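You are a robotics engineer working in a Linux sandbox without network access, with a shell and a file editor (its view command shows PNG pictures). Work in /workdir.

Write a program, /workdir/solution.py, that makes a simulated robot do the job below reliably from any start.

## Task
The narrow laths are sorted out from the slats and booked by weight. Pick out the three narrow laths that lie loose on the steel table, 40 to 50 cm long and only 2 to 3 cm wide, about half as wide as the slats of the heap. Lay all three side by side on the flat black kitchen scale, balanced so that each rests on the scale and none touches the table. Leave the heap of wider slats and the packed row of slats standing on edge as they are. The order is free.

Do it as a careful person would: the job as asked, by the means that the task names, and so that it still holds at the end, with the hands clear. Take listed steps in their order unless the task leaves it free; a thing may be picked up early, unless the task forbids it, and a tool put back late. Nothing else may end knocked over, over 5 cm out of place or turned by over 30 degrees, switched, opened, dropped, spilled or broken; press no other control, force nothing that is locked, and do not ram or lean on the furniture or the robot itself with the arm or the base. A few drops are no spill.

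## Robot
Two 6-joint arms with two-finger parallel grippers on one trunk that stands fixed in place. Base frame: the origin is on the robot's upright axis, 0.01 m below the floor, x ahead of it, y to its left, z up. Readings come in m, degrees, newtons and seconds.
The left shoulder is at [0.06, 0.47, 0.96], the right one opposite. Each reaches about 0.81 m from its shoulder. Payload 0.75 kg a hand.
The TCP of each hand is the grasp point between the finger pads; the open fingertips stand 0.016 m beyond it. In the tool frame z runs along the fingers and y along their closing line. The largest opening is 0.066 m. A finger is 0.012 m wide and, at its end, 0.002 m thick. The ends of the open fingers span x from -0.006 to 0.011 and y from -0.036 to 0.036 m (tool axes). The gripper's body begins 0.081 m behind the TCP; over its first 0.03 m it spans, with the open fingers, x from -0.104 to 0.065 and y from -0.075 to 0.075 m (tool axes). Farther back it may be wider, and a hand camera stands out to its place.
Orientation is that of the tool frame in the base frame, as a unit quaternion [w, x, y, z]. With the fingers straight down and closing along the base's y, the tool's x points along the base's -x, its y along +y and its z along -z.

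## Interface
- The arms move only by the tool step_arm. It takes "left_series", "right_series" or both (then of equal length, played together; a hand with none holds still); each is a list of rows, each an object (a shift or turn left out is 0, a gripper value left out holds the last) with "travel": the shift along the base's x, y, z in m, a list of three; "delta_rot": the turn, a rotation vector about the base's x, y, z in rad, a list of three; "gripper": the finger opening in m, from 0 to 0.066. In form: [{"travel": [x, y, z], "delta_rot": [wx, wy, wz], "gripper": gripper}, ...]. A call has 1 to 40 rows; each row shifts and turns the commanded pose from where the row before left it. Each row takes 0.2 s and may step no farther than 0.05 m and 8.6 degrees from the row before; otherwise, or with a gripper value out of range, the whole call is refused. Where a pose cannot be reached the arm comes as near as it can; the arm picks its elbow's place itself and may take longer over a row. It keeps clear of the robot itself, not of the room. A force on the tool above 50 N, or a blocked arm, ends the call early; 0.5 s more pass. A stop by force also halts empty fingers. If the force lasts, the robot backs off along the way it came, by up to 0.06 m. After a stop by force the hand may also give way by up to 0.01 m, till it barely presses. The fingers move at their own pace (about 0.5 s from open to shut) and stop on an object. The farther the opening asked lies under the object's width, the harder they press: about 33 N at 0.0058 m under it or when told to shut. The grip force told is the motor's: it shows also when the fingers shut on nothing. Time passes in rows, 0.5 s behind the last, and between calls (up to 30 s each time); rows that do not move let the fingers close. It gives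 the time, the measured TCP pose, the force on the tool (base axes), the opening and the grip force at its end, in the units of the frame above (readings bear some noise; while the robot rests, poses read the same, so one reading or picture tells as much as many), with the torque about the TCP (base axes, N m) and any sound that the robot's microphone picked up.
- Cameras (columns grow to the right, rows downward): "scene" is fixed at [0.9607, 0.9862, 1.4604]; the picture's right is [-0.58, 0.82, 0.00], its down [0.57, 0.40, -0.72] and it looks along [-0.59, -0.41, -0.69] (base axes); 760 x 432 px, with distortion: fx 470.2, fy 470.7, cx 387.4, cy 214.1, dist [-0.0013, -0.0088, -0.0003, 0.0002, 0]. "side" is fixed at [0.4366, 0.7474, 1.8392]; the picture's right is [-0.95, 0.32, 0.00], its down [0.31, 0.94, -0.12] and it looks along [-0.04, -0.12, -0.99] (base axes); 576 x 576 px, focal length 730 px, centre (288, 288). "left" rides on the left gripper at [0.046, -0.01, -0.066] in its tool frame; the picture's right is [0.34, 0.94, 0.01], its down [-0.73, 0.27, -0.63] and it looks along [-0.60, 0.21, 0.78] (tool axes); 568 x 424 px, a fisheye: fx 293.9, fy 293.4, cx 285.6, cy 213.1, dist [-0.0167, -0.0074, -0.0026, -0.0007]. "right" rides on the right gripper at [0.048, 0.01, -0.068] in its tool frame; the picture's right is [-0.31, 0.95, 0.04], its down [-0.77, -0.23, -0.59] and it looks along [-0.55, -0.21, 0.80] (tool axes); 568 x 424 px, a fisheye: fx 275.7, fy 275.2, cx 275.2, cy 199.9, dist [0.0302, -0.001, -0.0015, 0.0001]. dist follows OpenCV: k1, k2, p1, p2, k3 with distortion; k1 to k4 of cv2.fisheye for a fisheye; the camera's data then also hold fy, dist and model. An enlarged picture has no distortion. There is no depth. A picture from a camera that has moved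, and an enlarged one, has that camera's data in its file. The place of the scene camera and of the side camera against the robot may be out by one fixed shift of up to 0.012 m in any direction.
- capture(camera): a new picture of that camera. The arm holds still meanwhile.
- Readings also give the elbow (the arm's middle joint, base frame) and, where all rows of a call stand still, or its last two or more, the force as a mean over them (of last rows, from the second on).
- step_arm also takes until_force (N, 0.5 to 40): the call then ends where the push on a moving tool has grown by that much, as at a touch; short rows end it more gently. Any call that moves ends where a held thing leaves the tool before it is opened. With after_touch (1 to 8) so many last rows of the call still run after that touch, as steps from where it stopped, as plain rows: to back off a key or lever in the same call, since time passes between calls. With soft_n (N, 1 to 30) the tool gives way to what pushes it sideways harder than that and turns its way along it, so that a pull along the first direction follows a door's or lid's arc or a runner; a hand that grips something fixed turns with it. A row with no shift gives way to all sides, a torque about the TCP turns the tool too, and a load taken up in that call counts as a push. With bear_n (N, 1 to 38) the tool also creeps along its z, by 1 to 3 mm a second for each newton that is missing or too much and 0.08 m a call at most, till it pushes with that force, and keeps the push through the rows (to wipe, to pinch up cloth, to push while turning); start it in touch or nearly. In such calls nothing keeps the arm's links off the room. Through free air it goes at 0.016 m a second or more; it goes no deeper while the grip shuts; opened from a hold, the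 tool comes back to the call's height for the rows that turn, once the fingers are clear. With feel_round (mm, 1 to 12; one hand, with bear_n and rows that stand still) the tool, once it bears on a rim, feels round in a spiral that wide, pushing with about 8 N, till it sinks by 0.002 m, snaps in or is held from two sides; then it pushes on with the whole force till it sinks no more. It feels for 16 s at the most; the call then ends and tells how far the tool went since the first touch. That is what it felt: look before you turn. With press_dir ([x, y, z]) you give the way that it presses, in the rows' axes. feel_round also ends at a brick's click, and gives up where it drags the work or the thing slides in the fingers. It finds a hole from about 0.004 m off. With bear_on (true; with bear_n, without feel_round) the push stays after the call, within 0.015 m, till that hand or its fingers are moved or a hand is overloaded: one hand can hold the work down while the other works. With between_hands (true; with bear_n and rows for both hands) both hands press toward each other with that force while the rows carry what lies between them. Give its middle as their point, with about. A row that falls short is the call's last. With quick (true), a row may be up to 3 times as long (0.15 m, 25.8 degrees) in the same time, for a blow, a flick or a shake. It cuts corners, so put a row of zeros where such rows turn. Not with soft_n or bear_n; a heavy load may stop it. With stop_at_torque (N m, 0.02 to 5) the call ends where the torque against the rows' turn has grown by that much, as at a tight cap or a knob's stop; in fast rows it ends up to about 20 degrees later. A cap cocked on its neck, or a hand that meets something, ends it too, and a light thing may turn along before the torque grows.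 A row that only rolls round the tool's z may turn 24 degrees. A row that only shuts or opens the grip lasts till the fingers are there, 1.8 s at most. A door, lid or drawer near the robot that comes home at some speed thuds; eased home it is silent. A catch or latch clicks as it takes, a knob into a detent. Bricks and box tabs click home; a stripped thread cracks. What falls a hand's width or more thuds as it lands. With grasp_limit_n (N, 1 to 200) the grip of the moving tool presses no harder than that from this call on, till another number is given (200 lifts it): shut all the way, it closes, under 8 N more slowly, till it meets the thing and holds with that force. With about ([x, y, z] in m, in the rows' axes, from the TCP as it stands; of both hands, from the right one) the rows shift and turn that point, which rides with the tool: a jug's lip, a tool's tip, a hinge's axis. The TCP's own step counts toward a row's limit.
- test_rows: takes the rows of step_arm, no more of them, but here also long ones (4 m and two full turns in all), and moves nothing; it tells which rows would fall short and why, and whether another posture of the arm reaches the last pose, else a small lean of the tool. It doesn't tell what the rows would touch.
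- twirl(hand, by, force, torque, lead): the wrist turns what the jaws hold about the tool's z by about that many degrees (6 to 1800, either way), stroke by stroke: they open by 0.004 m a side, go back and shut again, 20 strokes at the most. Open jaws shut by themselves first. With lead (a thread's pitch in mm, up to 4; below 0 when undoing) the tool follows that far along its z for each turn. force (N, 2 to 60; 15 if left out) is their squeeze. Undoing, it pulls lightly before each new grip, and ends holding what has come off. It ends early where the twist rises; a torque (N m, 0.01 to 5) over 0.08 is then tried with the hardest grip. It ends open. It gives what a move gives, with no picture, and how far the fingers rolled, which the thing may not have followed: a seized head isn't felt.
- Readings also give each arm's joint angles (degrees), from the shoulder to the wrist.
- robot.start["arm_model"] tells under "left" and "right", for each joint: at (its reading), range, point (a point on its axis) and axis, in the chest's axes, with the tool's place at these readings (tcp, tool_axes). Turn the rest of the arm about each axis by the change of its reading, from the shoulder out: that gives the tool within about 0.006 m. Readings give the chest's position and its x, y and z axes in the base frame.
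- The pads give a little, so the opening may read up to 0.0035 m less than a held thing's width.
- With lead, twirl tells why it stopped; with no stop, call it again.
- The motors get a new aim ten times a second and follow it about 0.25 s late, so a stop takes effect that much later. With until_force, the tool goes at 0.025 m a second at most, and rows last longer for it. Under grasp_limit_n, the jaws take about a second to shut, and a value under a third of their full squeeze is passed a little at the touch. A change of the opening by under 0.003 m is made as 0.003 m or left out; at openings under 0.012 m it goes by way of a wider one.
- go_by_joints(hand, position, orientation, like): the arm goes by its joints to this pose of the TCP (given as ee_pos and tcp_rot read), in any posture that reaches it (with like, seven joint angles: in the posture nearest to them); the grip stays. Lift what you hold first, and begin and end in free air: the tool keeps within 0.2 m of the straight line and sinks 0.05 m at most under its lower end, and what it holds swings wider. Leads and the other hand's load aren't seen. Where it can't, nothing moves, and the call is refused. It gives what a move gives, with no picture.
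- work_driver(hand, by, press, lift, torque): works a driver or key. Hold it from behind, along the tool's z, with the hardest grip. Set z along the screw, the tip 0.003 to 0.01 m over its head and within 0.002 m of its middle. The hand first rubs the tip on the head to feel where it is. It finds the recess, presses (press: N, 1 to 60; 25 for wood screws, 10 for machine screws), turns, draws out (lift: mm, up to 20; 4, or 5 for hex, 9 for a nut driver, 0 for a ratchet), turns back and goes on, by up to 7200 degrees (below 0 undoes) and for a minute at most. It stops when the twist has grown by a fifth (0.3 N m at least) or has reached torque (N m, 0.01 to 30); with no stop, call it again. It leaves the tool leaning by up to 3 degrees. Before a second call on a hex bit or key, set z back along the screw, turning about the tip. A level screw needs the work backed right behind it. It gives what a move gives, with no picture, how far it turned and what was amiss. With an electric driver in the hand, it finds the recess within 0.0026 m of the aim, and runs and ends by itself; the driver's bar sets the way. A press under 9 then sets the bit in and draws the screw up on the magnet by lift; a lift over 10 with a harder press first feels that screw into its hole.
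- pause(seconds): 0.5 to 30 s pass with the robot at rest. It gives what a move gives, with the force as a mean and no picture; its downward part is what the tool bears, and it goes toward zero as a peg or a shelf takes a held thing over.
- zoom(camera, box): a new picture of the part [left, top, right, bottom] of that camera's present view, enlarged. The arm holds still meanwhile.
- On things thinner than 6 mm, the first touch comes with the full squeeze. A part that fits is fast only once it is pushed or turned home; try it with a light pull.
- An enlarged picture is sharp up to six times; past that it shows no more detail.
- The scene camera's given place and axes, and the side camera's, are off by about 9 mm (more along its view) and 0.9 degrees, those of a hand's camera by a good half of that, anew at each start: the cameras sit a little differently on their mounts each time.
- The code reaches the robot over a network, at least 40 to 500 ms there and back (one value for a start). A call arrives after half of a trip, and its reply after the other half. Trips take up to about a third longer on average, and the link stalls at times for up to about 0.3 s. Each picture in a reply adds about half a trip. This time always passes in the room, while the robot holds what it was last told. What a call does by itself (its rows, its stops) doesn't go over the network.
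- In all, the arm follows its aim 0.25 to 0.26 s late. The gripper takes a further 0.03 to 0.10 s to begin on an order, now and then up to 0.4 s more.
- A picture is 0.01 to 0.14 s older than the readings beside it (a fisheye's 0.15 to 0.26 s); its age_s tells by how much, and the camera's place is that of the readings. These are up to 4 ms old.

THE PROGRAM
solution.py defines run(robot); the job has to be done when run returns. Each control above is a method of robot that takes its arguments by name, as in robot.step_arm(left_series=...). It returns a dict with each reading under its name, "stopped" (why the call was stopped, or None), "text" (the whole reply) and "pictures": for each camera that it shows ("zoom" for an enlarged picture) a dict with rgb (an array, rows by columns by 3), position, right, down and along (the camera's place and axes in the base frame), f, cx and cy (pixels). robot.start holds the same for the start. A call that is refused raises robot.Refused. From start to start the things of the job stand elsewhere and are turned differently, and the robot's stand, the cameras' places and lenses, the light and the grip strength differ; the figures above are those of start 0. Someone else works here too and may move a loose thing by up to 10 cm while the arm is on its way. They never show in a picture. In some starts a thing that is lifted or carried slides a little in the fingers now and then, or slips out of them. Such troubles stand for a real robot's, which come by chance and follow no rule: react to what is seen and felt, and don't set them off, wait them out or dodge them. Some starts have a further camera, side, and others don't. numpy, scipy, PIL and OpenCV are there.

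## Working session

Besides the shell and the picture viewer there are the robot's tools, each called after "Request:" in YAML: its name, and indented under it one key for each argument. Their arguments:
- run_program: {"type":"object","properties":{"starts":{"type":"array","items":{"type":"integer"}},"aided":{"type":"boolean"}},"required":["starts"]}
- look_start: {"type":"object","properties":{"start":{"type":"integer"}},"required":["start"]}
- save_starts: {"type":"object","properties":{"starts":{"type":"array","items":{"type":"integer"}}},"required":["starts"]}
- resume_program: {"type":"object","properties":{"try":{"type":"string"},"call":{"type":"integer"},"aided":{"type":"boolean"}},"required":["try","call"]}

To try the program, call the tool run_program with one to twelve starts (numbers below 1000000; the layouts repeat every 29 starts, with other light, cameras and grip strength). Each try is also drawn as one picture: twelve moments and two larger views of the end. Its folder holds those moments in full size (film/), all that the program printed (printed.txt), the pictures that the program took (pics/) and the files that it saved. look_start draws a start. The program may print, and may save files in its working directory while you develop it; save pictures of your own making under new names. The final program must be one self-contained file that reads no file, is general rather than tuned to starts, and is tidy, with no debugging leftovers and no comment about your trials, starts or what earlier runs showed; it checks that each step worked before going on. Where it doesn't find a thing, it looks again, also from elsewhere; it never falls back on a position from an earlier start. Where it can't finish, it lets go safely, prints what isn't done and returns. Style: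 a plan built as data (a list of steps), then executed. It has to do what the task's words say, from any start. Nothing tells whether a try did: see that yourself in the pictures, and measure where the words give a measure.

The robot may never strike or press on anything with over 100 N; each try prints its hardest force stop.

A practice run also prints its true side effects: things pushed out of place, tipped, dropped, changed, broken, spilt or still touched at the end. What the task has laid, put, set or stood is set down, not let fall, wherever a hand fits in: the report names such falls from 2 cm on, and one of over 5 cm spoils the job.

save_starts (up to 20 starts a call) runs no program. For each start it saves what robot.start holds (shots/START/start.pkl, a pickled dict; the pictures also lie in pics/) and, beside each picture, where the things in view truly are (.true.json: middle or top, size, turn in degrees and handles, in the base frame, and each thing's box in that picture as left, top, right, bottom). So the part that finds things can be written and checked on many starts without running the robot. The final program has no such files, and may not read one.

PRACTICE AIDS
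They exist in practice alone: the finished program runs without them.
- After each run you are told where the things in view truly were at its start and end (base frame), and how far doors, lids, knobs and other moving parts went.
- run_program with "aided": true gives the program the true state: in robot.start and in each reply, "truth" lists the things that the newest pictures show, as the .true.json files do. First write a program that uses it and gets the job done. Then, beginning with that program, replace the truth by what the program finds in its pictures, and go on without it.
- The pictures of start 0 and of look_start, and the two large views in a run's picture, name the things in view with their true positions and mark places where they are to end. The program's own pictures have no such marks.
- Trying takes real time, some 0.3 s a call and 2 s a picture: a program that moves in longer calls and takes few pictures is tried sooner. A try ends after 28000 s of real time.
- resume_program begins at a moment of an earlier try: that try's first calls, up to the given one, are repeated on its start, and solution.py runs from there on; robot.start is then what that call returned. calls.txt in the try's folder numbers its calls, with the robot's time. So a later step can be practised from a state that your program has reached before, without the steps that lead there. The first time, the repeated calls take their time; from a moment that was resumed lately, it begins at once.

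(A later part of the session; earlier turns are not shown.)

```bash
cd /workdir/dev && cat p2_fit.py
```

```text
# ---------------------------------------------------------------- models of the things

WOOD_EDGE, WOOD_CREASE, SCALE_EDGE, DISPLAY_EDGE, FINGER_EDGE = range(5)
SILHOUETTES = (WOOD_EDGE, SCALE_EDGE, FINGER_EDGE)


def burnt_out(tones):
    return (tones[..., 1] > 5.5) & (np.abs(tones[..., 0]) < 0.02)


def woodiness(tones):
    """Wood is warm, or so light that it has lost its colour; steel stays bluish."""
    warmth, lightness = tones[..., 0], tones[..., 1]
    return np.clip(np.maximum(warmth / 0.06, np.minimum((lightness - 5.2) / 0.2, 1.4 + warmth / 0.02)), 0, 1)


def edge_strength(kinds, inside, outside):
    """How well the tones on the two sides of an edge suit its kind; about 1 for a clear edge."""
    warmer, lighter = inside[..., 0] - outside[..., 0], inside[..., 1] - outside[..., 1]

    def of_kind(kind):
        if kind == FINGER_EDGE:
            return np.clip(-lighter / 0.7, 0, 1.3)
        if kind in (SCALE_EDGE, DISPLAY_EDGE):
            neutral = np.clip((0.2 - inside[..., 0]) / 0.08, 0, 1)
            if kind == DISPLAY_EDGE:
                return neutral * np.clip(lighter / 0.7, 0, 1.3)
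            return neutral * (np.clip(warmer / 0.14, -0.1, 0.7) + np.clip(-lighter / 0.7, 0, 1))
        wooden = woodiness(inside)
        if kind == WOOD_EDGE:
            return wooden * (np.clip(warmer / 0.16, -0.15, 1.3) + np.clip(lighter / 0.7, 0, 0.7))
        return wooden * np.clip(outside[..., 0] / 0.08, 0, 1) * np.clip(np.maximum(lighter, -lighter / 2) / 0.3, 0, 1.3)

    return sum((kinds == kind) * of_kind(kind) for kind in np.unique(kinds))


class Outline:
    """Samples on the edges that a view should show of one thing."""
    SPACING = 0.003

    def __init__(self, view, thing, points, tangents, away, kinds):
        self.view, self.thing = view, thing
        rays = points - view.place()
        outward = np.cross(tangents, rays)
        outward *= (np.sign(np.sum(outward * away, axis=1)) / np.linalg.norm(outward, axis=1))[:, None]
        self.points, self.tangents, self.outward, self.kinds = points, tangents, outward, kinds
        self.pixel_size = np.linalg.norm(rays, axis=1) / view.picture["f"]

    def keep(self, chosen):
        for name in ("points", "tangents", "outward", "kinds", "pixel_size"):
            setattr(self, name, getattr(self, name)[chosen])
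        return self

    def worth(self):
        """What each sample counts for: those that lie under seven pixels apart count as one."""
        ahead = self.view.project(self.points + self.SPACING * self.tangents)
        return np.minimum(np.linalg.norm(ahead - self.view.project(self.points), axis=1) / 7, 1)

    def thin_out(self):
        return self.keep(np.diff(np.floor(np.cumsum(self.worth()) + 0.5), prepend=0) > 0)

    def search(self, reach):
        """Find the pictured edge near each sample, up to `reach` pixels or millimetres off."""
        view = self.view
        pixels = view.project(self.points)
        along = view.project(self.points + 1e-4 * self.tangents) - pixels
        along /= np.linalg.norm(along, axis=1, keepdims=True) + 1e-12
        normals = along[:, ::-1] * (1, -1)
        normals *= np.sign(np.sum(normals * (view.project(self.points + 1e-4 * self.outward) - pixels), axis=1))[:, None]
        self.gradients = np.stack([np.sum(normals * (view.project(self.points + step) - pixels), axis=1) / 1e-4
                                   for step in 1e-4 * np.eye(3)], axis=1)
        reaches = reach * np.clip(0.0007 / self.pixel_size, 1, 2.5)
        span = int(reaches.max()) + 4
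        offsets = np.arange(-span, span + 1.0)
        strips = (pixels[:, None, None] + offsets[None, :, None, None] * normals[:, None, None]
                  + np.array([-2, 0, 2])[None, None, :, None] * along[:, None, None])
        tones, rgb = sample(view.tones, strips).mean(axis=2), sample(view.rgb, strips).mean(axis=2)
        usable = sample(view.usable, strips[:, :, 1]) > 0.99
        strength = edge_strength(self.kinds[:, None], tones[:, :-4], tones[:, 4:]) * usable[:, :-4] * usable[:, 4:]
        offsets = offsets[2:-2]
        change = rgb[:, 3:-1] - rgb[:, 1:-3]
        change = np.hypot(change.mean(axis=2), 1.5 * (change[..., 0] - change[..., 2]))
        peaks = np.zeros(change.shape, bool)
        peaks[:, 1:-1] = (change[:, 1:-1] >= change[:, :-2]) & (change[:, 1:-1] > change[:, 2:])
        distance = np.abs(offsets) / reaches[:, None]
        merit = strength * peaks * (distance <= 1) * (1 - 0.5 * distance)
        best, index = np.clip(np.argmax(merit, axis=1), 1, len(offsets) - 2), np.arange(len(pixels))
        before, at, after = (change[index, best + k] for k in (-1, 0, 1))
        self.offsets = offsets[best] + np.clip((after - before) / (2 * (2 * at - before - after) + 1e-6), -0.5, 0.5)
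        self.strengths = np.where(merit[index, best] > 0.15, np.minimum(strength[index, best], 1), 0)
        self.reaches = reaches
        self.telling = (self.strengths > 0.35) | ~burnt_out(tones[:, span + 3])
        return self


class Block(Estimate):
    """A box over the table: x, y and height of its underside's middle, yaw, pitch, roll, size."""

    def __init__(self, table, pose, size, sigma):
        super().__init__([*pose, *size], sigma)
        self.table = table

    @property
    def foot(self):
        return self.value[:3] + self.table.value[0] * UP

    @property
    def yaw(self):
        return self.value[3]

    @property
    def axes(self):
        return attitude(*self.value[3:6])

    @property
    def size(self):
        return self.value[6:]

    def set_pose(self, foot, axes):
        self.value[:6] = self.mean[:6] = *(foot - self.table.value[0] * UP), *Rotation.from_matrix(axes).as_euler("ZYX")

    def at(self, local):
        """Base-frame points from coordinates in units of the size (z from 0 to 1)."""
        return self.foot + (np.asarray(local) * self.size) @ self.axes.T

    def distance(self, points):
        """How far points lie outside the footprint, seen from above; below 0 inside."""
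        beyond = np.abs((points - self.foot) @ attitude(self.yaw))[..., :2] - self.size[:2] / 2
        return np.linalg.norm(np.maximum(beyond, 0), axis=-1) + np.minimum(beyond.max(axis=-1), 0)

    def spine(self, count=81):
        """Points along the middle of the underside."""
        return self.at(np.linspace((-0.5, 0, 0), (0.5, 0, 0), count))

    def crossing(self, eye, points, margin):
        """Where the ray from the eye to each point enters the box (1 is the point, inf a miss)."""
        start = (eye - self.at((0, 0, 0.5))) @ self.axes
        rays = (points - eye) @ self.axes + 1e-12
        half = self.size / 2 + np.reshape(margin, (-1, 1))
        a, b = (-half - start) / rays, (half - start) / rays
        enter, leave = np.minimum(a, b).max(axis=1), np.maximum(a, b).min(axis=1)
        return np.where((enter < leave) & (leave > 0), enter, np.inf)

    def slopes(self, view, points, gradients):
        axes, lever = self.axes, points - self.foot
        hinges = np.array([UP, attitude(self.yaw)[:, 1], axes[:, 0]]).T
        own = np.hstack([gradients, np.cross(lever, gradients) @ hinges, (gradients @ axes) * (lever @ axes) / self.size])
        return [(self, own), (self.table, gradients[:, 2:])] + view.slopes(points, gradients)

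    def sides(self, eye):
        """For each upright face: its direction, its middle, and whether the eye sees it."""
        local = (eye - self.foot) @ self.axes / self.size
        for normal in np.array([(0, 1, 0), (0, -1, 0), (1, 0, 0), (-1, 0, 0)]):
            yield np.abs(normal[[1, 0, 2]]), normal / 2, local @ normal > 0.5

    def outline_from(self, view, edges):
        parts = []
        for a, b, away, kind in edges:
            a, b = self.at(a), self.at(b)
            points, tangents = line_samples(a, b, max(3, int(np.linalg.norm(b - a) / Outline.SPACING)))
            parts.append((points, tangents, np.tile(self.axes @ away, (len(points), 1)), np.full(len(points), kind)))
        return Outline(view, self, *map(np.concatenate, zip(*parts)))


class Lath(Block):
    EDGE_DOUBT = 0.0008
    FIRST_SIGHT = (0.02, 0.02, 0.008, 4 * DEG, 2 * DEG, 1 * DEG, 0.03, 0.005, 0.003)
    AT_REST = (0.02, 0.02, 0.001, 4 * DEG, 0.4 * DEG, 1 * DEG, 0.03, 0.005, 0.004)

    def outline(self, view, things):
        edges = []
        for along, middle, facing in self.sides(view.place()):
            a, b = middle - along * (0.49 if along[0] else 0.35), middle + along * (0.49 if along[0] else 0.35)
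            if facing:
                edges += [(a, b, 2 * middle - UP, WOOD_EDGE), (a + UP, b + UP, 2 * middle - UP, WOOD_CREASE)]
            else:
                edges.append((a + UP, b + UP, 2 * middle + UP, WOOD_EDGE))
        outline = self.outline_from(view, edges)
        crease = outline.kinds == WOOD_CREASE
        face_width = np.abs(outline.outward @ self.axes[:, 2]) * self.size[2] / outline.pixel_size
        clear = view.sees(outline.points) & (~crease | (face_width > 4))
        for other in things:
            if other is not self:
                crossing = other.crossing(view.place(), outline.points, 2 * outline.pixel_size)
                clear &= np.where(crease | isinstance(other, Scale), crossing > 0.97, np.isinf(crossing))
        return outline.keep(clear)


class Scale(Block):
    """Its x runs from the display to the far end. The places below are in units of its size."""
    DISPLAY = (-0.447, -0.335, -0.176, 0.176)
    BUTTON, BUTTON_RADIUS = (-0.39, -0.325, 1.0), 0.01
    PLATE_UNDERSIDE = 0.58
    EDGE_DOUBT = 0.002
    FIRST_SIGHT = (0.03, 0.03, 1e-5, 5 * DEG, 1e-5, 1e-5, 0.004, 0.003, 0.0006)

    @property
    def heading(self):
        """The yaw of its long axis, taken away from the robot."""
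        return half_turn(self.yaw)

    def pose_of(self, spot):
        """x, y, height and yaw of a spot given as along, across, height and yaw on the scale."""
        return np.array([*(self.value[:3] + attitude(self.heading) @ spot[:3]), self.heading + spot[3]])

    def spot_of(self, block):
        return np.array([*((block.value[:3] - self.value[:3]) @ attitude(self.heading)), half_turn(block.yaw - self.yaw)])

    def outline(self, view, things):
        edges = []
        for along, middle, facing in self.sides(view.place()):
            rim = middle + (self.PLATE_UNDERSIDE if facing else 1) * UP
            edges.append((rim - 0.38 * along, rim + 0.38 * along, 2 * middle + (-UP if facing else UP), SCALE_EDGE))
        x0, x1, y0, y1 = self.DISPLAY
        edges += [((x, 0.85 * y0, 1), (x, 0.85 * y1, 1), (s, 0, 0), DISPLAY_EDGE) for x, s in ((x0, -1), (x1, 1))]
        edges += [((x0 + 0.02, y, 1), (x1 - 0.02, y, 1), (0, s, 0), DISPLAY_EDGE) for y, s in ((y0, -1), (y1, 1))]
        outline = self.outline_from(view, edges)
        clear = view.sees(outline.points)
        for other in things:
            if other is not self:
                clear &= np.isinf(other.crossing(view.place(), outline.points, 3 * outline.pixel_size))
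        return outline.keep(clear)


class Fingers:
    """The fingers of the hand that took the picture; they tell where its camera sits."""
    EDGE_DOUBT = 0.0008

    @staticmethod
    def outline(view, things):
        parts = []
        for side in (-1, 1):
            middle = view.on_finger(np.mean(FINGER_BLADE, axis=0), side)
            for a, b in ((TIP_NEAR, TIP_FAR), (TIP_FAR, ROOT_FAR), (TIP_BACK, ROOT_BACK)):
                points, tangents = (part[2:-2] for part in line_samples(*view.on_finger([a, b], side), 20))
                parts.append((points, tangents, points - middle, np.full(len(points), FINGER_EDGE)))
        outline = Outline(view, Fingers, *map(np.concatenate, zip(*parts)))
        return outline.keep(view.sees(outline.points))

    @staticmethod
    def slopes(view, points, gradients):
        return [(view.arm.mount, -gradients @ view.tool()[1])]


# ---------------------------------------------------------------- fitting models to pictures

def outlines_of(views, things, chosen=None):
    found = (thing.outline(view, things).thin_out() for view in views for thing in (things if chosen is None else chosen))
    return [outline for outline in found if len(outline.points) >= 3]


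def slices_of(estimates):
    ends = np.cumsum([len(estimate.value) for estimate in estimates])
    return {estimate: slice(end - len(estimate.value), end) for estimate, end in zip(estimates, ends)}


def fit(views, things, free, reaches=(6, 4, 3, 2.5), chosen=None, covariance=None):
    """Adjust the free estimates till the things' outlines lie on the pictured edges.
    Gives their covariance afterwards."""
    columns = slices_of(free)
    if covariance is None:
        covariance = np.diag(np.concatenate([estimate.sigma for estimate in free]) ** 2)
    root, unit = np.linalg.cholesky(covariance), np.eye(len(covariance))
    information = unit
    for reach in reaches:
        rows, offsets, weights, limits = [], [], [], []
        for outline in outlines_of(views, things, chosen):
            outline.search(reach)
            block = np.zeros((len(outline.points), len(unit)))
            for estimate, slope in outline.thing.slopes(outline.view, outline.points, outline.gradients):
                if estimate in columns:
                    block[:, columns[estimate]] += slope
            rows.append(block @ root)
            offsets.append(outline.offsets)
            weights.append(outline.strengths / (1.2 ** 2 + (outline.thing.EDGE_DOUBT / outline.pixel_size) ** 2))
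            limits.append(0.4 * outline.reaches)
        if not rows:
            break
        rows, offsets, weights, limits = map(np.concatenate, (rows, offsets, weights, limits))
        pull = np.linalg.solve(root, np.concatenate([estimate.mean - estimate.value for estimate in free]))
        step = np.zeros(len(unit))
        for widening in (3, 1.5, 1, 1):
            robust = weights / (1 + ((offsets - rows @ step) / (widening * limits)) ** 2) ** 2
            information = (rows.T * robust) @ rows + unit
            step = np.linalg.solve(information, rows.T @ (robust * offsets) + pull)
        for estimate in free:
            estimate.value += (root @ step)[columns[estimate]]
    return root @ np.linalg.solve(information, root.T)


def support(views, things, chosen=None):
    """The share of the chosen things' visible outline that the pictures confirm, and its sample count."""
    hits = [outline.search(2.5).strengths[outline.telling & np.isin(outline.kinds, SILHOUETTES)] > 0.35
            for outline in outlines_of(views, things, chosen)]
    hits = np.concatenate(hits) if hits else np.zeros(0)
    return (hits.mean() if len(hits) else 0.0), len(hits)


def best_trial(score, start, sigma, count=2500):
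    """Random search, narrowing round the best trials; `score` rates many trials at a given coarseness."""
    rng = np.random.default_rng(0)
    best = np.array([start])
    for spread, number, coarseness in ((1.0, count, 1.0), (0.3, count // 2, 0.8), (0.12, 500, 0.5), (0.05, 300, 0.35)):
        trials = best[rng.integers(len(best), size=number)] + spread * sigma * rng.standard_normal((number, len(sigma)))
        trials = np.vstack([best, trials])
        merit = score(trials, coarseness) - 0.004 * np.sum(((trials - start) / sigma) ** 2, axis=1)
        best = trials[np.argsort(-merit)[:max(5, number // 80)]]
    return best[0]


def contrast_probe(outlines, limit=50):
    """A few samples of each outline: points, outward steps, kinds."""
    parts = []
    for outline in outlines:
        some = np.flatnonzero(np.isin(outline.kinds, SILHOUETTES))
        some = some[np.unique(np.linspace(0, len(some) - 1, limit).astype(int))] if len(some) else some
        depth = np.array([0.008, 0, 0.014, 0, 0.003])[outline.kinds[some]]
        parts.append((outline.points[some], outline.outward[some] * depth[:, None], outline.kinds[some]))
    return tuple(map(np.concatenate, zip(*parts)))


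def contrast(view, kinds, inner, outer):
    """Mean edge strength for each trial; samples out of sight count as doubtful."""
    usable = sample(view.usable, inner) * sample(view.usable, outer)
    strength = np.minimum(edge_strength(kinds, sample(view.tones, inner), sample(view.tones, outer)), 1.2)
    return np.mean(usable * strength + 0.3 * (1 - usable), axis=1)


def register(view, things, sigma):
    """Search widely for the camera's error that lays the known things on the picture."""
    outlines = outlines_of([view], things)
    if not outlines:
        return
    points, steps, kinds = contrast_probe(outlines)

    def score(errors, coarseness):
        return contrast(view, kinds, view.project(points - coarseness * steps, errors),
                        view.project(points + coarseness * steps, errors))

    error, share = view.error.value.copy(), support([view], things)[0]
    if len(points) and share < 0.8:
        view.error.value = best_trial(score, view.error.mean, np.array(sigma))
        fit([view], things, [view.error], covariance=np.diag(np.square(sigma)))
        if support([view], things)[0] < share + 0.1:
            view.error.value = error


def find_mount(views):
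    """Measure where a hand's camera sits, from the outline of its own fingers."""
    mount = views[0].arm.mount
    probes = [contrast_probe([Fingers.outline(view, [])], 96) for view in views]

    def score(shifts, coarseness):
        total = 0
        for view, (points, steps, kinds) in zip(views, probes):
            moved = points - ((shifts - mount.value) @ view.tool()[1].T)[:, None]
            total += contrast(view, kinds, view.project(moved - coarseness * steps), view.project(moved + coarseness * steps))
        return total / len(views)

    mount.value = best_trial(score, mount.mean, mount.sigma, 1000)
    fit(views, [Fingers], [mount], (3, 2, 1.5))



def find_slip(views, lath, pivot):
    """Search widely for how a held lath has tipped or shifted about the fingertips."""
    probes = [(outline.view, *contrast_probe([outline], 80)) for outline in outlines_of(views, [lath])]
    probes, level = [probe for probe in probes if len(probe[1]) > 10], lath.axes

    def score(slips, coarseness):
        total = np.zeros(len(slips))
        for view, points, steps, kinds in probes:
            moved = pivot + (slips[:, None, :3] + (points - pivot) @ level @ turn(-slips[:, 3:])) @ level.T
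            total += contrast(view, kinds, *(view.project(moved + way * coarseness * steps) for way in (-0.5, 0.5)))
        return total

    slip = best_trial(score, np.zeros(6), np.array([1e-4, 0.001, 0.003, 1 * DEG, 5 * DEG, 0.7 * DEG]), 1500)
    lath.set_pose(pivot + level @ (slip[:3] + turn(slip[3:]) @ level.T @ (lath.foot - pivot)), level @ turn(slip[3:]))
```

```bash
cd /workdir/dev && cat p3_find.py
```

```text
# ---------------------------------------------------------------- finding things

class TopView:
    """A picture spread out over a level square: rows run along the base's x, columns along its y."""

    def __init__(self, view, centre, half, cell):
        steps = np.arange(-round(half / cell), round(half / cell) + 1) * cell
        self.points = centre + np.stack(np.meshgrid(steps, steps, 0, indexing="ij"), axis=-1)[:, :, 0]
        self.pixels, self.cell = view.project(self.points), cell
        self.tones, self.usable = sample(view.tones, self.pixels), sample(view.usable, self.pixels)

    def shifted(self, image, distance, axis):
        """For each cell, the value so far ahead of it."""
        return np.roll(image, -round(distance / self.cell), axis)

    def averaged(self, image, length, width):
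        return cv2.blur(image, (round(width / self.cell) | 1, round(length / self.cell) | 1), borderType=cv2.BORDER_CONSTANT)

    def peaks(self, images, rate, yaws, extent, count):
        """The places and yaws that rate best; `rate` looks for things lying along the rows' direction."""
        size, ratings = self.usable.shape, []
        for yaw in yaws:
            matrix = cv2.getRotationMatrix2D((size[0] // 2,) * 2, -yaw / DEG, 1)
            rating = np.mean([rate(cv2.warpAffine(image, matrix, size)) for image in images], axis=0, dtype=np.float32)
            ratings.append(cv2.warpAffine(rating, matrix, size, flags=cv2.WARP_INVERSE_MAP | cv2.INTER_LINEAR))
        yaws, ratings = yaws[np.argmax(ratings, axis=0)], np.max(ratings, axis=0)
        for _ in range(count):
            cell = np.unravel_index(np.argmax(ratings), size)
            yield ratings[cell], self.points[cell], yaws[cell]
            local = (self.points - self.points[cell]) @ attitude(yaws[cell])
            ratings[np.all(np.abs(local[..., :2]) < extent, axis=2)] = -1


def find_scale(views, table, near, half, yaws, cover):
    """The best guess at the scale, with its merit: a colourless slab on bluish steel.
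    `cover` is the chance that wood hides a part of it."""
    tops = [TopView(view, np.array([*near[:2], table.value[0] + SCALE_SIZE[2]]), half, 0.006) for view in views]
    top = tops[0]

    def rate(image):
        tones, usable, sides = image[..., :2], image[..., 2], []
        for axis, sign in itertools.product((0, 1), (-1, 1)):
            inside, outside = (top.shifted(image, sign * step, axis) for step in (-0.012, 0.018))
            seen = inside[..., 2] * outside[..., 2]
            edge = seen * np.minimum(edge_strength(SCALE_EDGE, inside, outside), 1) * np.clip(0.6 - outside[..., 0] / 0.1, 0.3, 1)
            edge = top.averaged(edge + 0.15 * (1 - seen), *np.roll([0, 0.8 * SCALE_SIZE[1 - axis]], axis))
            sides.append(top.shifted(edge, sign * SCALE_SIZE[axis] / 2, axis))
        coloured = usable * np.clip((np.abs(tones[..., 0]) - 0.05) / 0.08, 0, 1) + 0.5 * (1 - usable)
        return np.mean(sides, axis=0) - 0.5 * top.averaged(coloured, 0.8 * SCALE_SIZE[0], 0.8 * SCALE_SIZE[1])

    images = [np.dstack([one.tones, one.usable * (1 - cover * (one.tones[..., 0] > 0.1))]) for one in tops]
    (merit, point, yaw), = top.peaks(images, rate, yaws, 0.1, 1)
    return merit, Scale(table, [*point[:2], 0, yaw, 0, 0], SCALE_SIZE, Scale.FIRST_SIGHT)


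def wood_strips(view, table, things):
    """Stretches of narrow wood in one view that no known lath explains, each with its merit."""
    top = TopView(view, things[0].foot + 0.012 * UP, 0.48, 0.004)
    wood = woodiness(top.tones) * top.usable
    for lath in things[1:]:
        wood *= np.isinf(lath.crossing(view.place(), top.points.reshape(-1, 3), 0.003)).reshape(wood.shape)

    def rate(image):
        core, flank = image[..., 0], image[..., 0] + 0.5 * (1 - image[..., 1])
        flanks = [np.maximum(top.shifted(flank, step, 1), top.shifted(flank, -step, 1)) for step in (0.02, 0.028)]
        return top.averaged(np.maximum(core - np.minimum(*flanks), 0), 0.22, 0.012)

    peaks = top.peaks([np.dstack([wood, top.usable])], rate, np.arange(-90, 90, 3) * DEG, (0.3, 0.022), 4)
    return [(merit, Lath(table, [*point[:2], 0.002, yaw, 0, 0], (0.22, *LATH_SIZE[1:]), Lath.FIRST_SIGHT))
            for merit, point, yaw in peaks if merit > 0.35]


def wood_seen(view, points, things):
    """For each point: 1 where the view shows wood, -1 where it shows something else, 0 where it can't tell."""
    tones = sample(view.tones, view.project(points))
    clear = view.sees(points) & ~burnt_out(tones)
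    for thing in things:
        clear &= thing.crossing(view.place(), points, 0.002) > (1 if isinstance(thing, Scale) else 10)
    return clear * np.sign(woodiness(tones) - 0.4)


def evidence_along(views, things, lath, absence):
    """Marks along a lath's line, and the running sum of the evidence for it. A missing edge counts by `absence`."""
    line = Lath(lath.table, lath.value[:6], (1.0, *lath.size[1:]), 1)
    marks, others = np.arange(-0.5, 0.501, 0.004), [thing for thing in things if thing is not lath]
    top = line.at((marks[:-1, None] + 0.002) * (1, 0, 0) + UP)
    gain = sum(0.3 * np.minimum(wood_seen(view, top, others), 0) for view in views)
    for outline in (line.outline(view, others) for view in views):
        if len(outline.keep(outline.kinds == WOOD_EDGE).points):
            shown = np.clip(outline.search(2.5).strengths - 0.25, -absence, 0.35) * outline.telling * outline.worth()
            gain += np.histogram((outline.points - lath.foot) @ lath.axes[:, 0], marks, weights=shown)[0]
    return marks, np.concatenate([[0], np.cumsum(gain)])


def find_ends(views, things, lath):
    """The middle and the length of the stretch of a lath's line where its long edges show."""
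    marks, total = evidence_along(views, things, lath, 0.25)
    length, middle = marks - marks[:, None], (marks + marks[:, None]) / 2
    merit = total - total[:, None] - 3 * np.abs(middle) - 3 * length
    best = np.argmax(np.where(length >= 0.2, merit, -np.inf))
    return middle.flat[best], length.flat[best]


def find_slide(views, things, lath):
    """How far a known lath has clearly slid along its own line; 0 where that is in doubt."""
    marks, total = evidence_along(views, things, lath, 0.05)
    slides = np.arange(-0.12, 0.121, 0.004)
    near, far = (np.interp(slides + end * lath.size[0], marks, total) for end in (-0.5, 0.5))
    merit = far - near - 25 * np.abs(slides)
    return slides[np.argmax(merit)] * (merit.max() > merit[np.abs(slides) < 0.018].max() + 1.2)


def resting_pose(lath, things):
    """The height and pitch at which a lath comes to rest on the table and on what lies under it."""
    spine = lath.spine()
    along, height = np.linspace(-0.5, 0.5, len(spine)) * lath.size[0], np.zeros(len(spine))
    for thing in things:
        tops = (spine - thing.foot) @ attitude(thing.yaw)[:, 0] * -np.tan(thing.value[4]) + thing.value[2] + thing.size[2]
        over = thing.distance(spine) < lath.size[1] / 2 - 0.006
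        if isinstance(thing, Lath):
            over &= (thing is not lath) & (spine[:, 2] - lath.table.value[0] > tops - thing.size[2])
        height = np.where(over, np.maximum(height, tops), height)
    near, far = along < 0, along > 0
    slope = (height[far] - height[near, None]) / (along[far] - along[near, None])
    middle = height[far] - slope * along[far]
    return middle.max(), -np.arctan(slope.flat[np.argmax(middle)])


def grow_lath(views, things, lath):
    """Fit a whole lath to a strip of wood; tells whether it is a narrow lath that lies loose."""
    for _ in range(2):
        fit(views, things + [lath], [lath], (8, 5, 3), [lath])
        middle, lath.value[6] = find_ends(views, things, lath)
        lath.value[:3] += middle * lath.axes[:, 0]
        lath.mean[[0, 1, 3, 6]] = lath.value[[0, 1, 3, 6]]
        lath.mean[[2, 4]] = resting_pose(lath, things)
    lath.sigma = np.array(Lath.AT_REST)
    fit(views, things + [lath], [lath], (5, 4, 3), [lath])
    flanks = np.vstack([lath.spine(21) + side * (lath.size[1] / 2 + 0.012) * lath.axes[:, 1] for side in (-1, 1)])
    beside = np.concatenate([wood_seen(view, flanks, things + [lath]) for view in views])
    return (support(views, things + [lath], [lath])[0] > 0.6 and np.sum(beside < 0) > 0.5 * np.sum(beside > 0)
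            and np.all((lath.size > LATH_SMALLEST) & (lath.size < LATH_LARGEST)))


# ---------------------------------------------------------------- what is known of the bench

class Bench:
    """The table, the scale, the laths and the cameras' errors, with their joint covariance."""
    NUDGED = (0.004, 0.004, 0, 1.5 * DEG, 0, 0, 0, 0, 0)
    MOVED = (0.03, 0.03, 0, 8 * DEG, 0, 0, 0, 0, 0)
    STRETCHED = (0.005, 0.005, 0, 0, 0, 0, 0.008, 0, 0)
    CARRIED = (0.006, 0.006, 0.006, 2 * DEG, 2 * DEG, 1.5 * DEG, 0, 0, 0)
    LAID = (0.006, 0.006, 0.001, 2 * DEG, 0.4 * DEG, 1 * DEG)

    def __init__(self, rough_scale):
        self.estimates, self.covariance = [], np.zeros((0, 0))
        self.table = self.add(Estimate([BENCH_HEIGHT], 0.012))
        self.scale, self.laths = None, []
        if rough_scale is not None:
            self.scale = self.add(Scale(self.table, rough_scale.value[:6], SCALE_SIZE, Scale.FIRST_SIGHT))

    @property
    def things(self):
        return [self.scale, *self.laths]

    def add(self, estimate):
        self.estimates.append(estimate)
        self.covariance = block_diag(self.covariance, np.diag(estimate.sigma ** 2))
        return estimate

    def forget(self, lath):
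        own = slices_of(self.estimates)[lath]
        self.covariance = np.delete(np.delete(self.covariance, own, axis=0), own, axis=1)
        self.estimates.remove(lath)
        self.laths.remove(lath)

    def loosen(self, estimate, sigma):
        """Allow for a change of this size in an estimate."""
        own = slices_of(self.estimates)[estimate]
        self.covariance[own, own] += np.diag(np.broadcast_to(sigma, estimate.value.shape) ** 2)

    def reset(self, block, sigma):
        """Start a thing's pose afresh, with this doubt."""
        pose = np.arange(6) + slices_of(self.estimates)[block].start
        self.covariance[pose], self.covariance[:, pose] = 0, 0
        self.covariance[pose, pose] = np.square(sigma)

    def adjust(self, views, reaches=(7, 5, 3, 2.5), chosen=None, keep=False):
        """Fit everything to the views; with `keep`, the result is the prior of the next fit."""
        passing = [view.error for view in views if view.error not in self.estimates]
        prior = block_diag(self.covariance, *(np.diag(error.sigma ** 2) for error in passing))
        covariance = fit(views, self.things, self.estimates + passing, reaches, chosen, prior)
        if keep:
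            count = len(self.covariance)
            self.covariance = (covariance + covariance.T)[:count, :count] / 2 + 1e-12 * np.eye(count)
            for estimate in self.estimates:
                estimate.mean = estimate.value.copy()

    def locate_scale(self, views):
        """Search each view for the bare scale, wherever it stands."""
        guesses = [find_scale([view], self.table, (0.55, 0), 1.0, np.arange(-90, 90, 6) * DEG, 0) for view in views]
        merit, seen = max(guesses, key=lambda guess: guess[0])
        if merit > 0.4:
            self.scale = self.add(seen)

    def sight_scale(self, views):
        """A second model of the scale, at the likeliest place near the first."""
        _, seen = find_scale(views, self.table, self.scale.foot, 0.27, self.scale.yaw + np.arange(-36, 37, 6) * DEG, 1)
        seen.value[6:] = self.scale.size
        seen.trust([*Scale.FIRST_SIGHT[:6], 1e-5, 1e-5, 1e-5])
        return seen

    def follow_scale(self, views):
        """Move the scale's model if the views show it clearly better elsewhere."""
        share = support(views, self.things, [self.scale])[0]
        if share < 0.85:
            seen = self.sight_scale(views)
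            fit(views, [seen, *self.laths], [seen], (16, 12, 8, 5, 3), [seen])
            better, count = support(views, [seen, *self.laths], [seen])
            if better > max(share + 0.15, 0.5) and count > 20:
                self.scale.set_pose(seen.foot, seen.axes)
                self.loosen(self.scale, self.MOVED)

    def locate_laths(self, views):
        if len(self.laths) == LATH_COUNT:
            return
        strips = [strip for view in views for strip in wood_strips(view, self.table, self.things)]
        for _, lath in sorted(strips, key=lambda strip: -strip[0]):
            if len(self.laths) < LATH_COUNT and not self.explains(lath):
                if grow_lath(views, self.things, lath) and not self.explains(lath):
                    self.laths.append(self.add(lath))
                    self.adjust(views, (5, 3))

    def measure_lengths(self, views):
        for lath in self.laths:
            middle, length = find_ends(views, self.things, lath)
            if abs(length - lath.size[0]) > 0.015 and LATH_SMALLEST[0] < length < LATH_LARGEST[0]:
                lath.set_pose(lath.foot + middle * lath.axes[:, 0], lath.axes)
                lath.value[6] = lath.mean[6] = length
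                self.loosen(lath, self.STRETCHED)

    def follow_slides(self, views):
        for lath in self.laths:
            slide = find_slide(views, self.things, lath)
            if slide:
                lath.set_pose(lath.foot + slide * lath.axes[:, 0], lath.axes)
                self.loosen(lath, self.STRETCHED)

    def explains(self, lath):
        return any(np.mean(other.distance(lath.spine()) < 0.004) > 0.5 for other in self.laths)

    def confirmed(self, views, lath):
        """Whether the views agree with where a lath is thought to be, or don't show it at all."""
        shares, counts = np.transpose([support([view], self.things, [lath]) for view in views])
        return counts.sum() < 25 or shares @ counts > 0.55 * counts.sum() or np.any((shares > 0.8) & (counts > 25))

    def update(self, views, search=False):
        """Take in new views. Laths that have gone are forgotten, and looked for anew with `search`."""
        self.adjust(views)
        self.follow_scale(views)
        for lath in [lath for lath in self.laths if not self.confirmed(views, lath)]:
            self.forget(lath)
            self.adjust(views)
        self.follow_slides(views)
        if search:
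            self.locate_laths(views)
            self.measure_lengths(views)
        self.adjust(views, (3, 2.5), keep=True)

    def find_display(self, views):
        """Turn the scale's model round if its display shows better at the other end."""
        shown = []
        for yaw in (self.scale.yaw, self.scale.yaw + np.pi):
            twin = Scale(self.table, [*self.scale.value[:3], yaw, 0, 0], self.scale.size, 1)
            shown.append(sum(outline.search(4).strengths[outline.kinds == DISPLAY_EDGE].sum()
                             for outline in outlines_of(views, [twin])))
        if shown[1] > 1.5 * shown[0]:
            self.scale.value[3] += np.pi
            self.scale.mean[3] += np.pi


class Ground:
    """Where the table is bare, where slats lie on it and where its near edge runs."""
    HALF, CELL = 0.48, 0.004

    def __init__(self, views, things):
        self.origin = things[0].foot
        votes, steel, wood = 0, False, False
        for view in views:
            top = TopView(view, self.origin, self.HALF, self.CELL)
            seen, warmth, lightness = (top.usable > 0.99) & ~burnt_out(top.tones), top.tones[..., 0], top.tones[..., 1]
            for thing in things:
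                seen &= np.isinf(thing.crossing(view.place(), top.points.reshape(-1, 3), 0.006)).reshape(seen.shape)
            bare = seen & (warmth < -0.02) & (lightness > 4)
            votes, steel, wood = votes + bare - 0.5 * seen, steel | bare, wood | seen & (warmth > 0.12)
        near = np.abs((top.points - self.origin) @ things[0].axes[:, 1]) < 0.25
        self.inward, self.edge = self.near_edge(top.points[near] - self.origin, votes[near], things[0].heading)
        slats = (wood & ~steel & (self.inside(top.points) > 0.015)).astype(np.uint8)
        slats = cv2.morphologyEx(slats, cv2.MORPH_OPEN, cv2.getStructuringElement(cv2.MORPH_ELLIPSE, (7, 7)))
        self.room_map = cv2.distanceTransform(1 - slats, cv2.DIST_L2, 5) * self.CELL

    @staticmethod
    def near_edge(points, votes, heading):
        """The line before the scale that best parts steel from the rest: its inward normal and offset."""
        marks, found = np.arange(0, 0.45, 0.004), []
        for yaw in heading + np.arange(-40, 41, 2) * DEG:
            inward = attitude(yaw)[:, 0]
            total = np.cumsum(np.histogram(np.maximum(-points @ inward, 0), marks, weights=votes)[0])
            found.append((total.max(), inward, -marks[1 + np.argmax(total)]))
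        return max(found, key=lambda edge: edge[0])[1:]

    def inside(self, points):
        """How far points lie in from the table's edge."""
        return (points - self.origin) @ self.inward - self.edge

    def room(self, points):
        """How far points lie from the nearest slat."""
        cells = np.round(((points - self.origin)[..., :2] + self.HALF) / self.CELL).astype(int)
        cells = np.clip(cells, 0, len(self.room_map) - 1)
        return self.room_map[cells[..., 0], cells[..., 1]]
```

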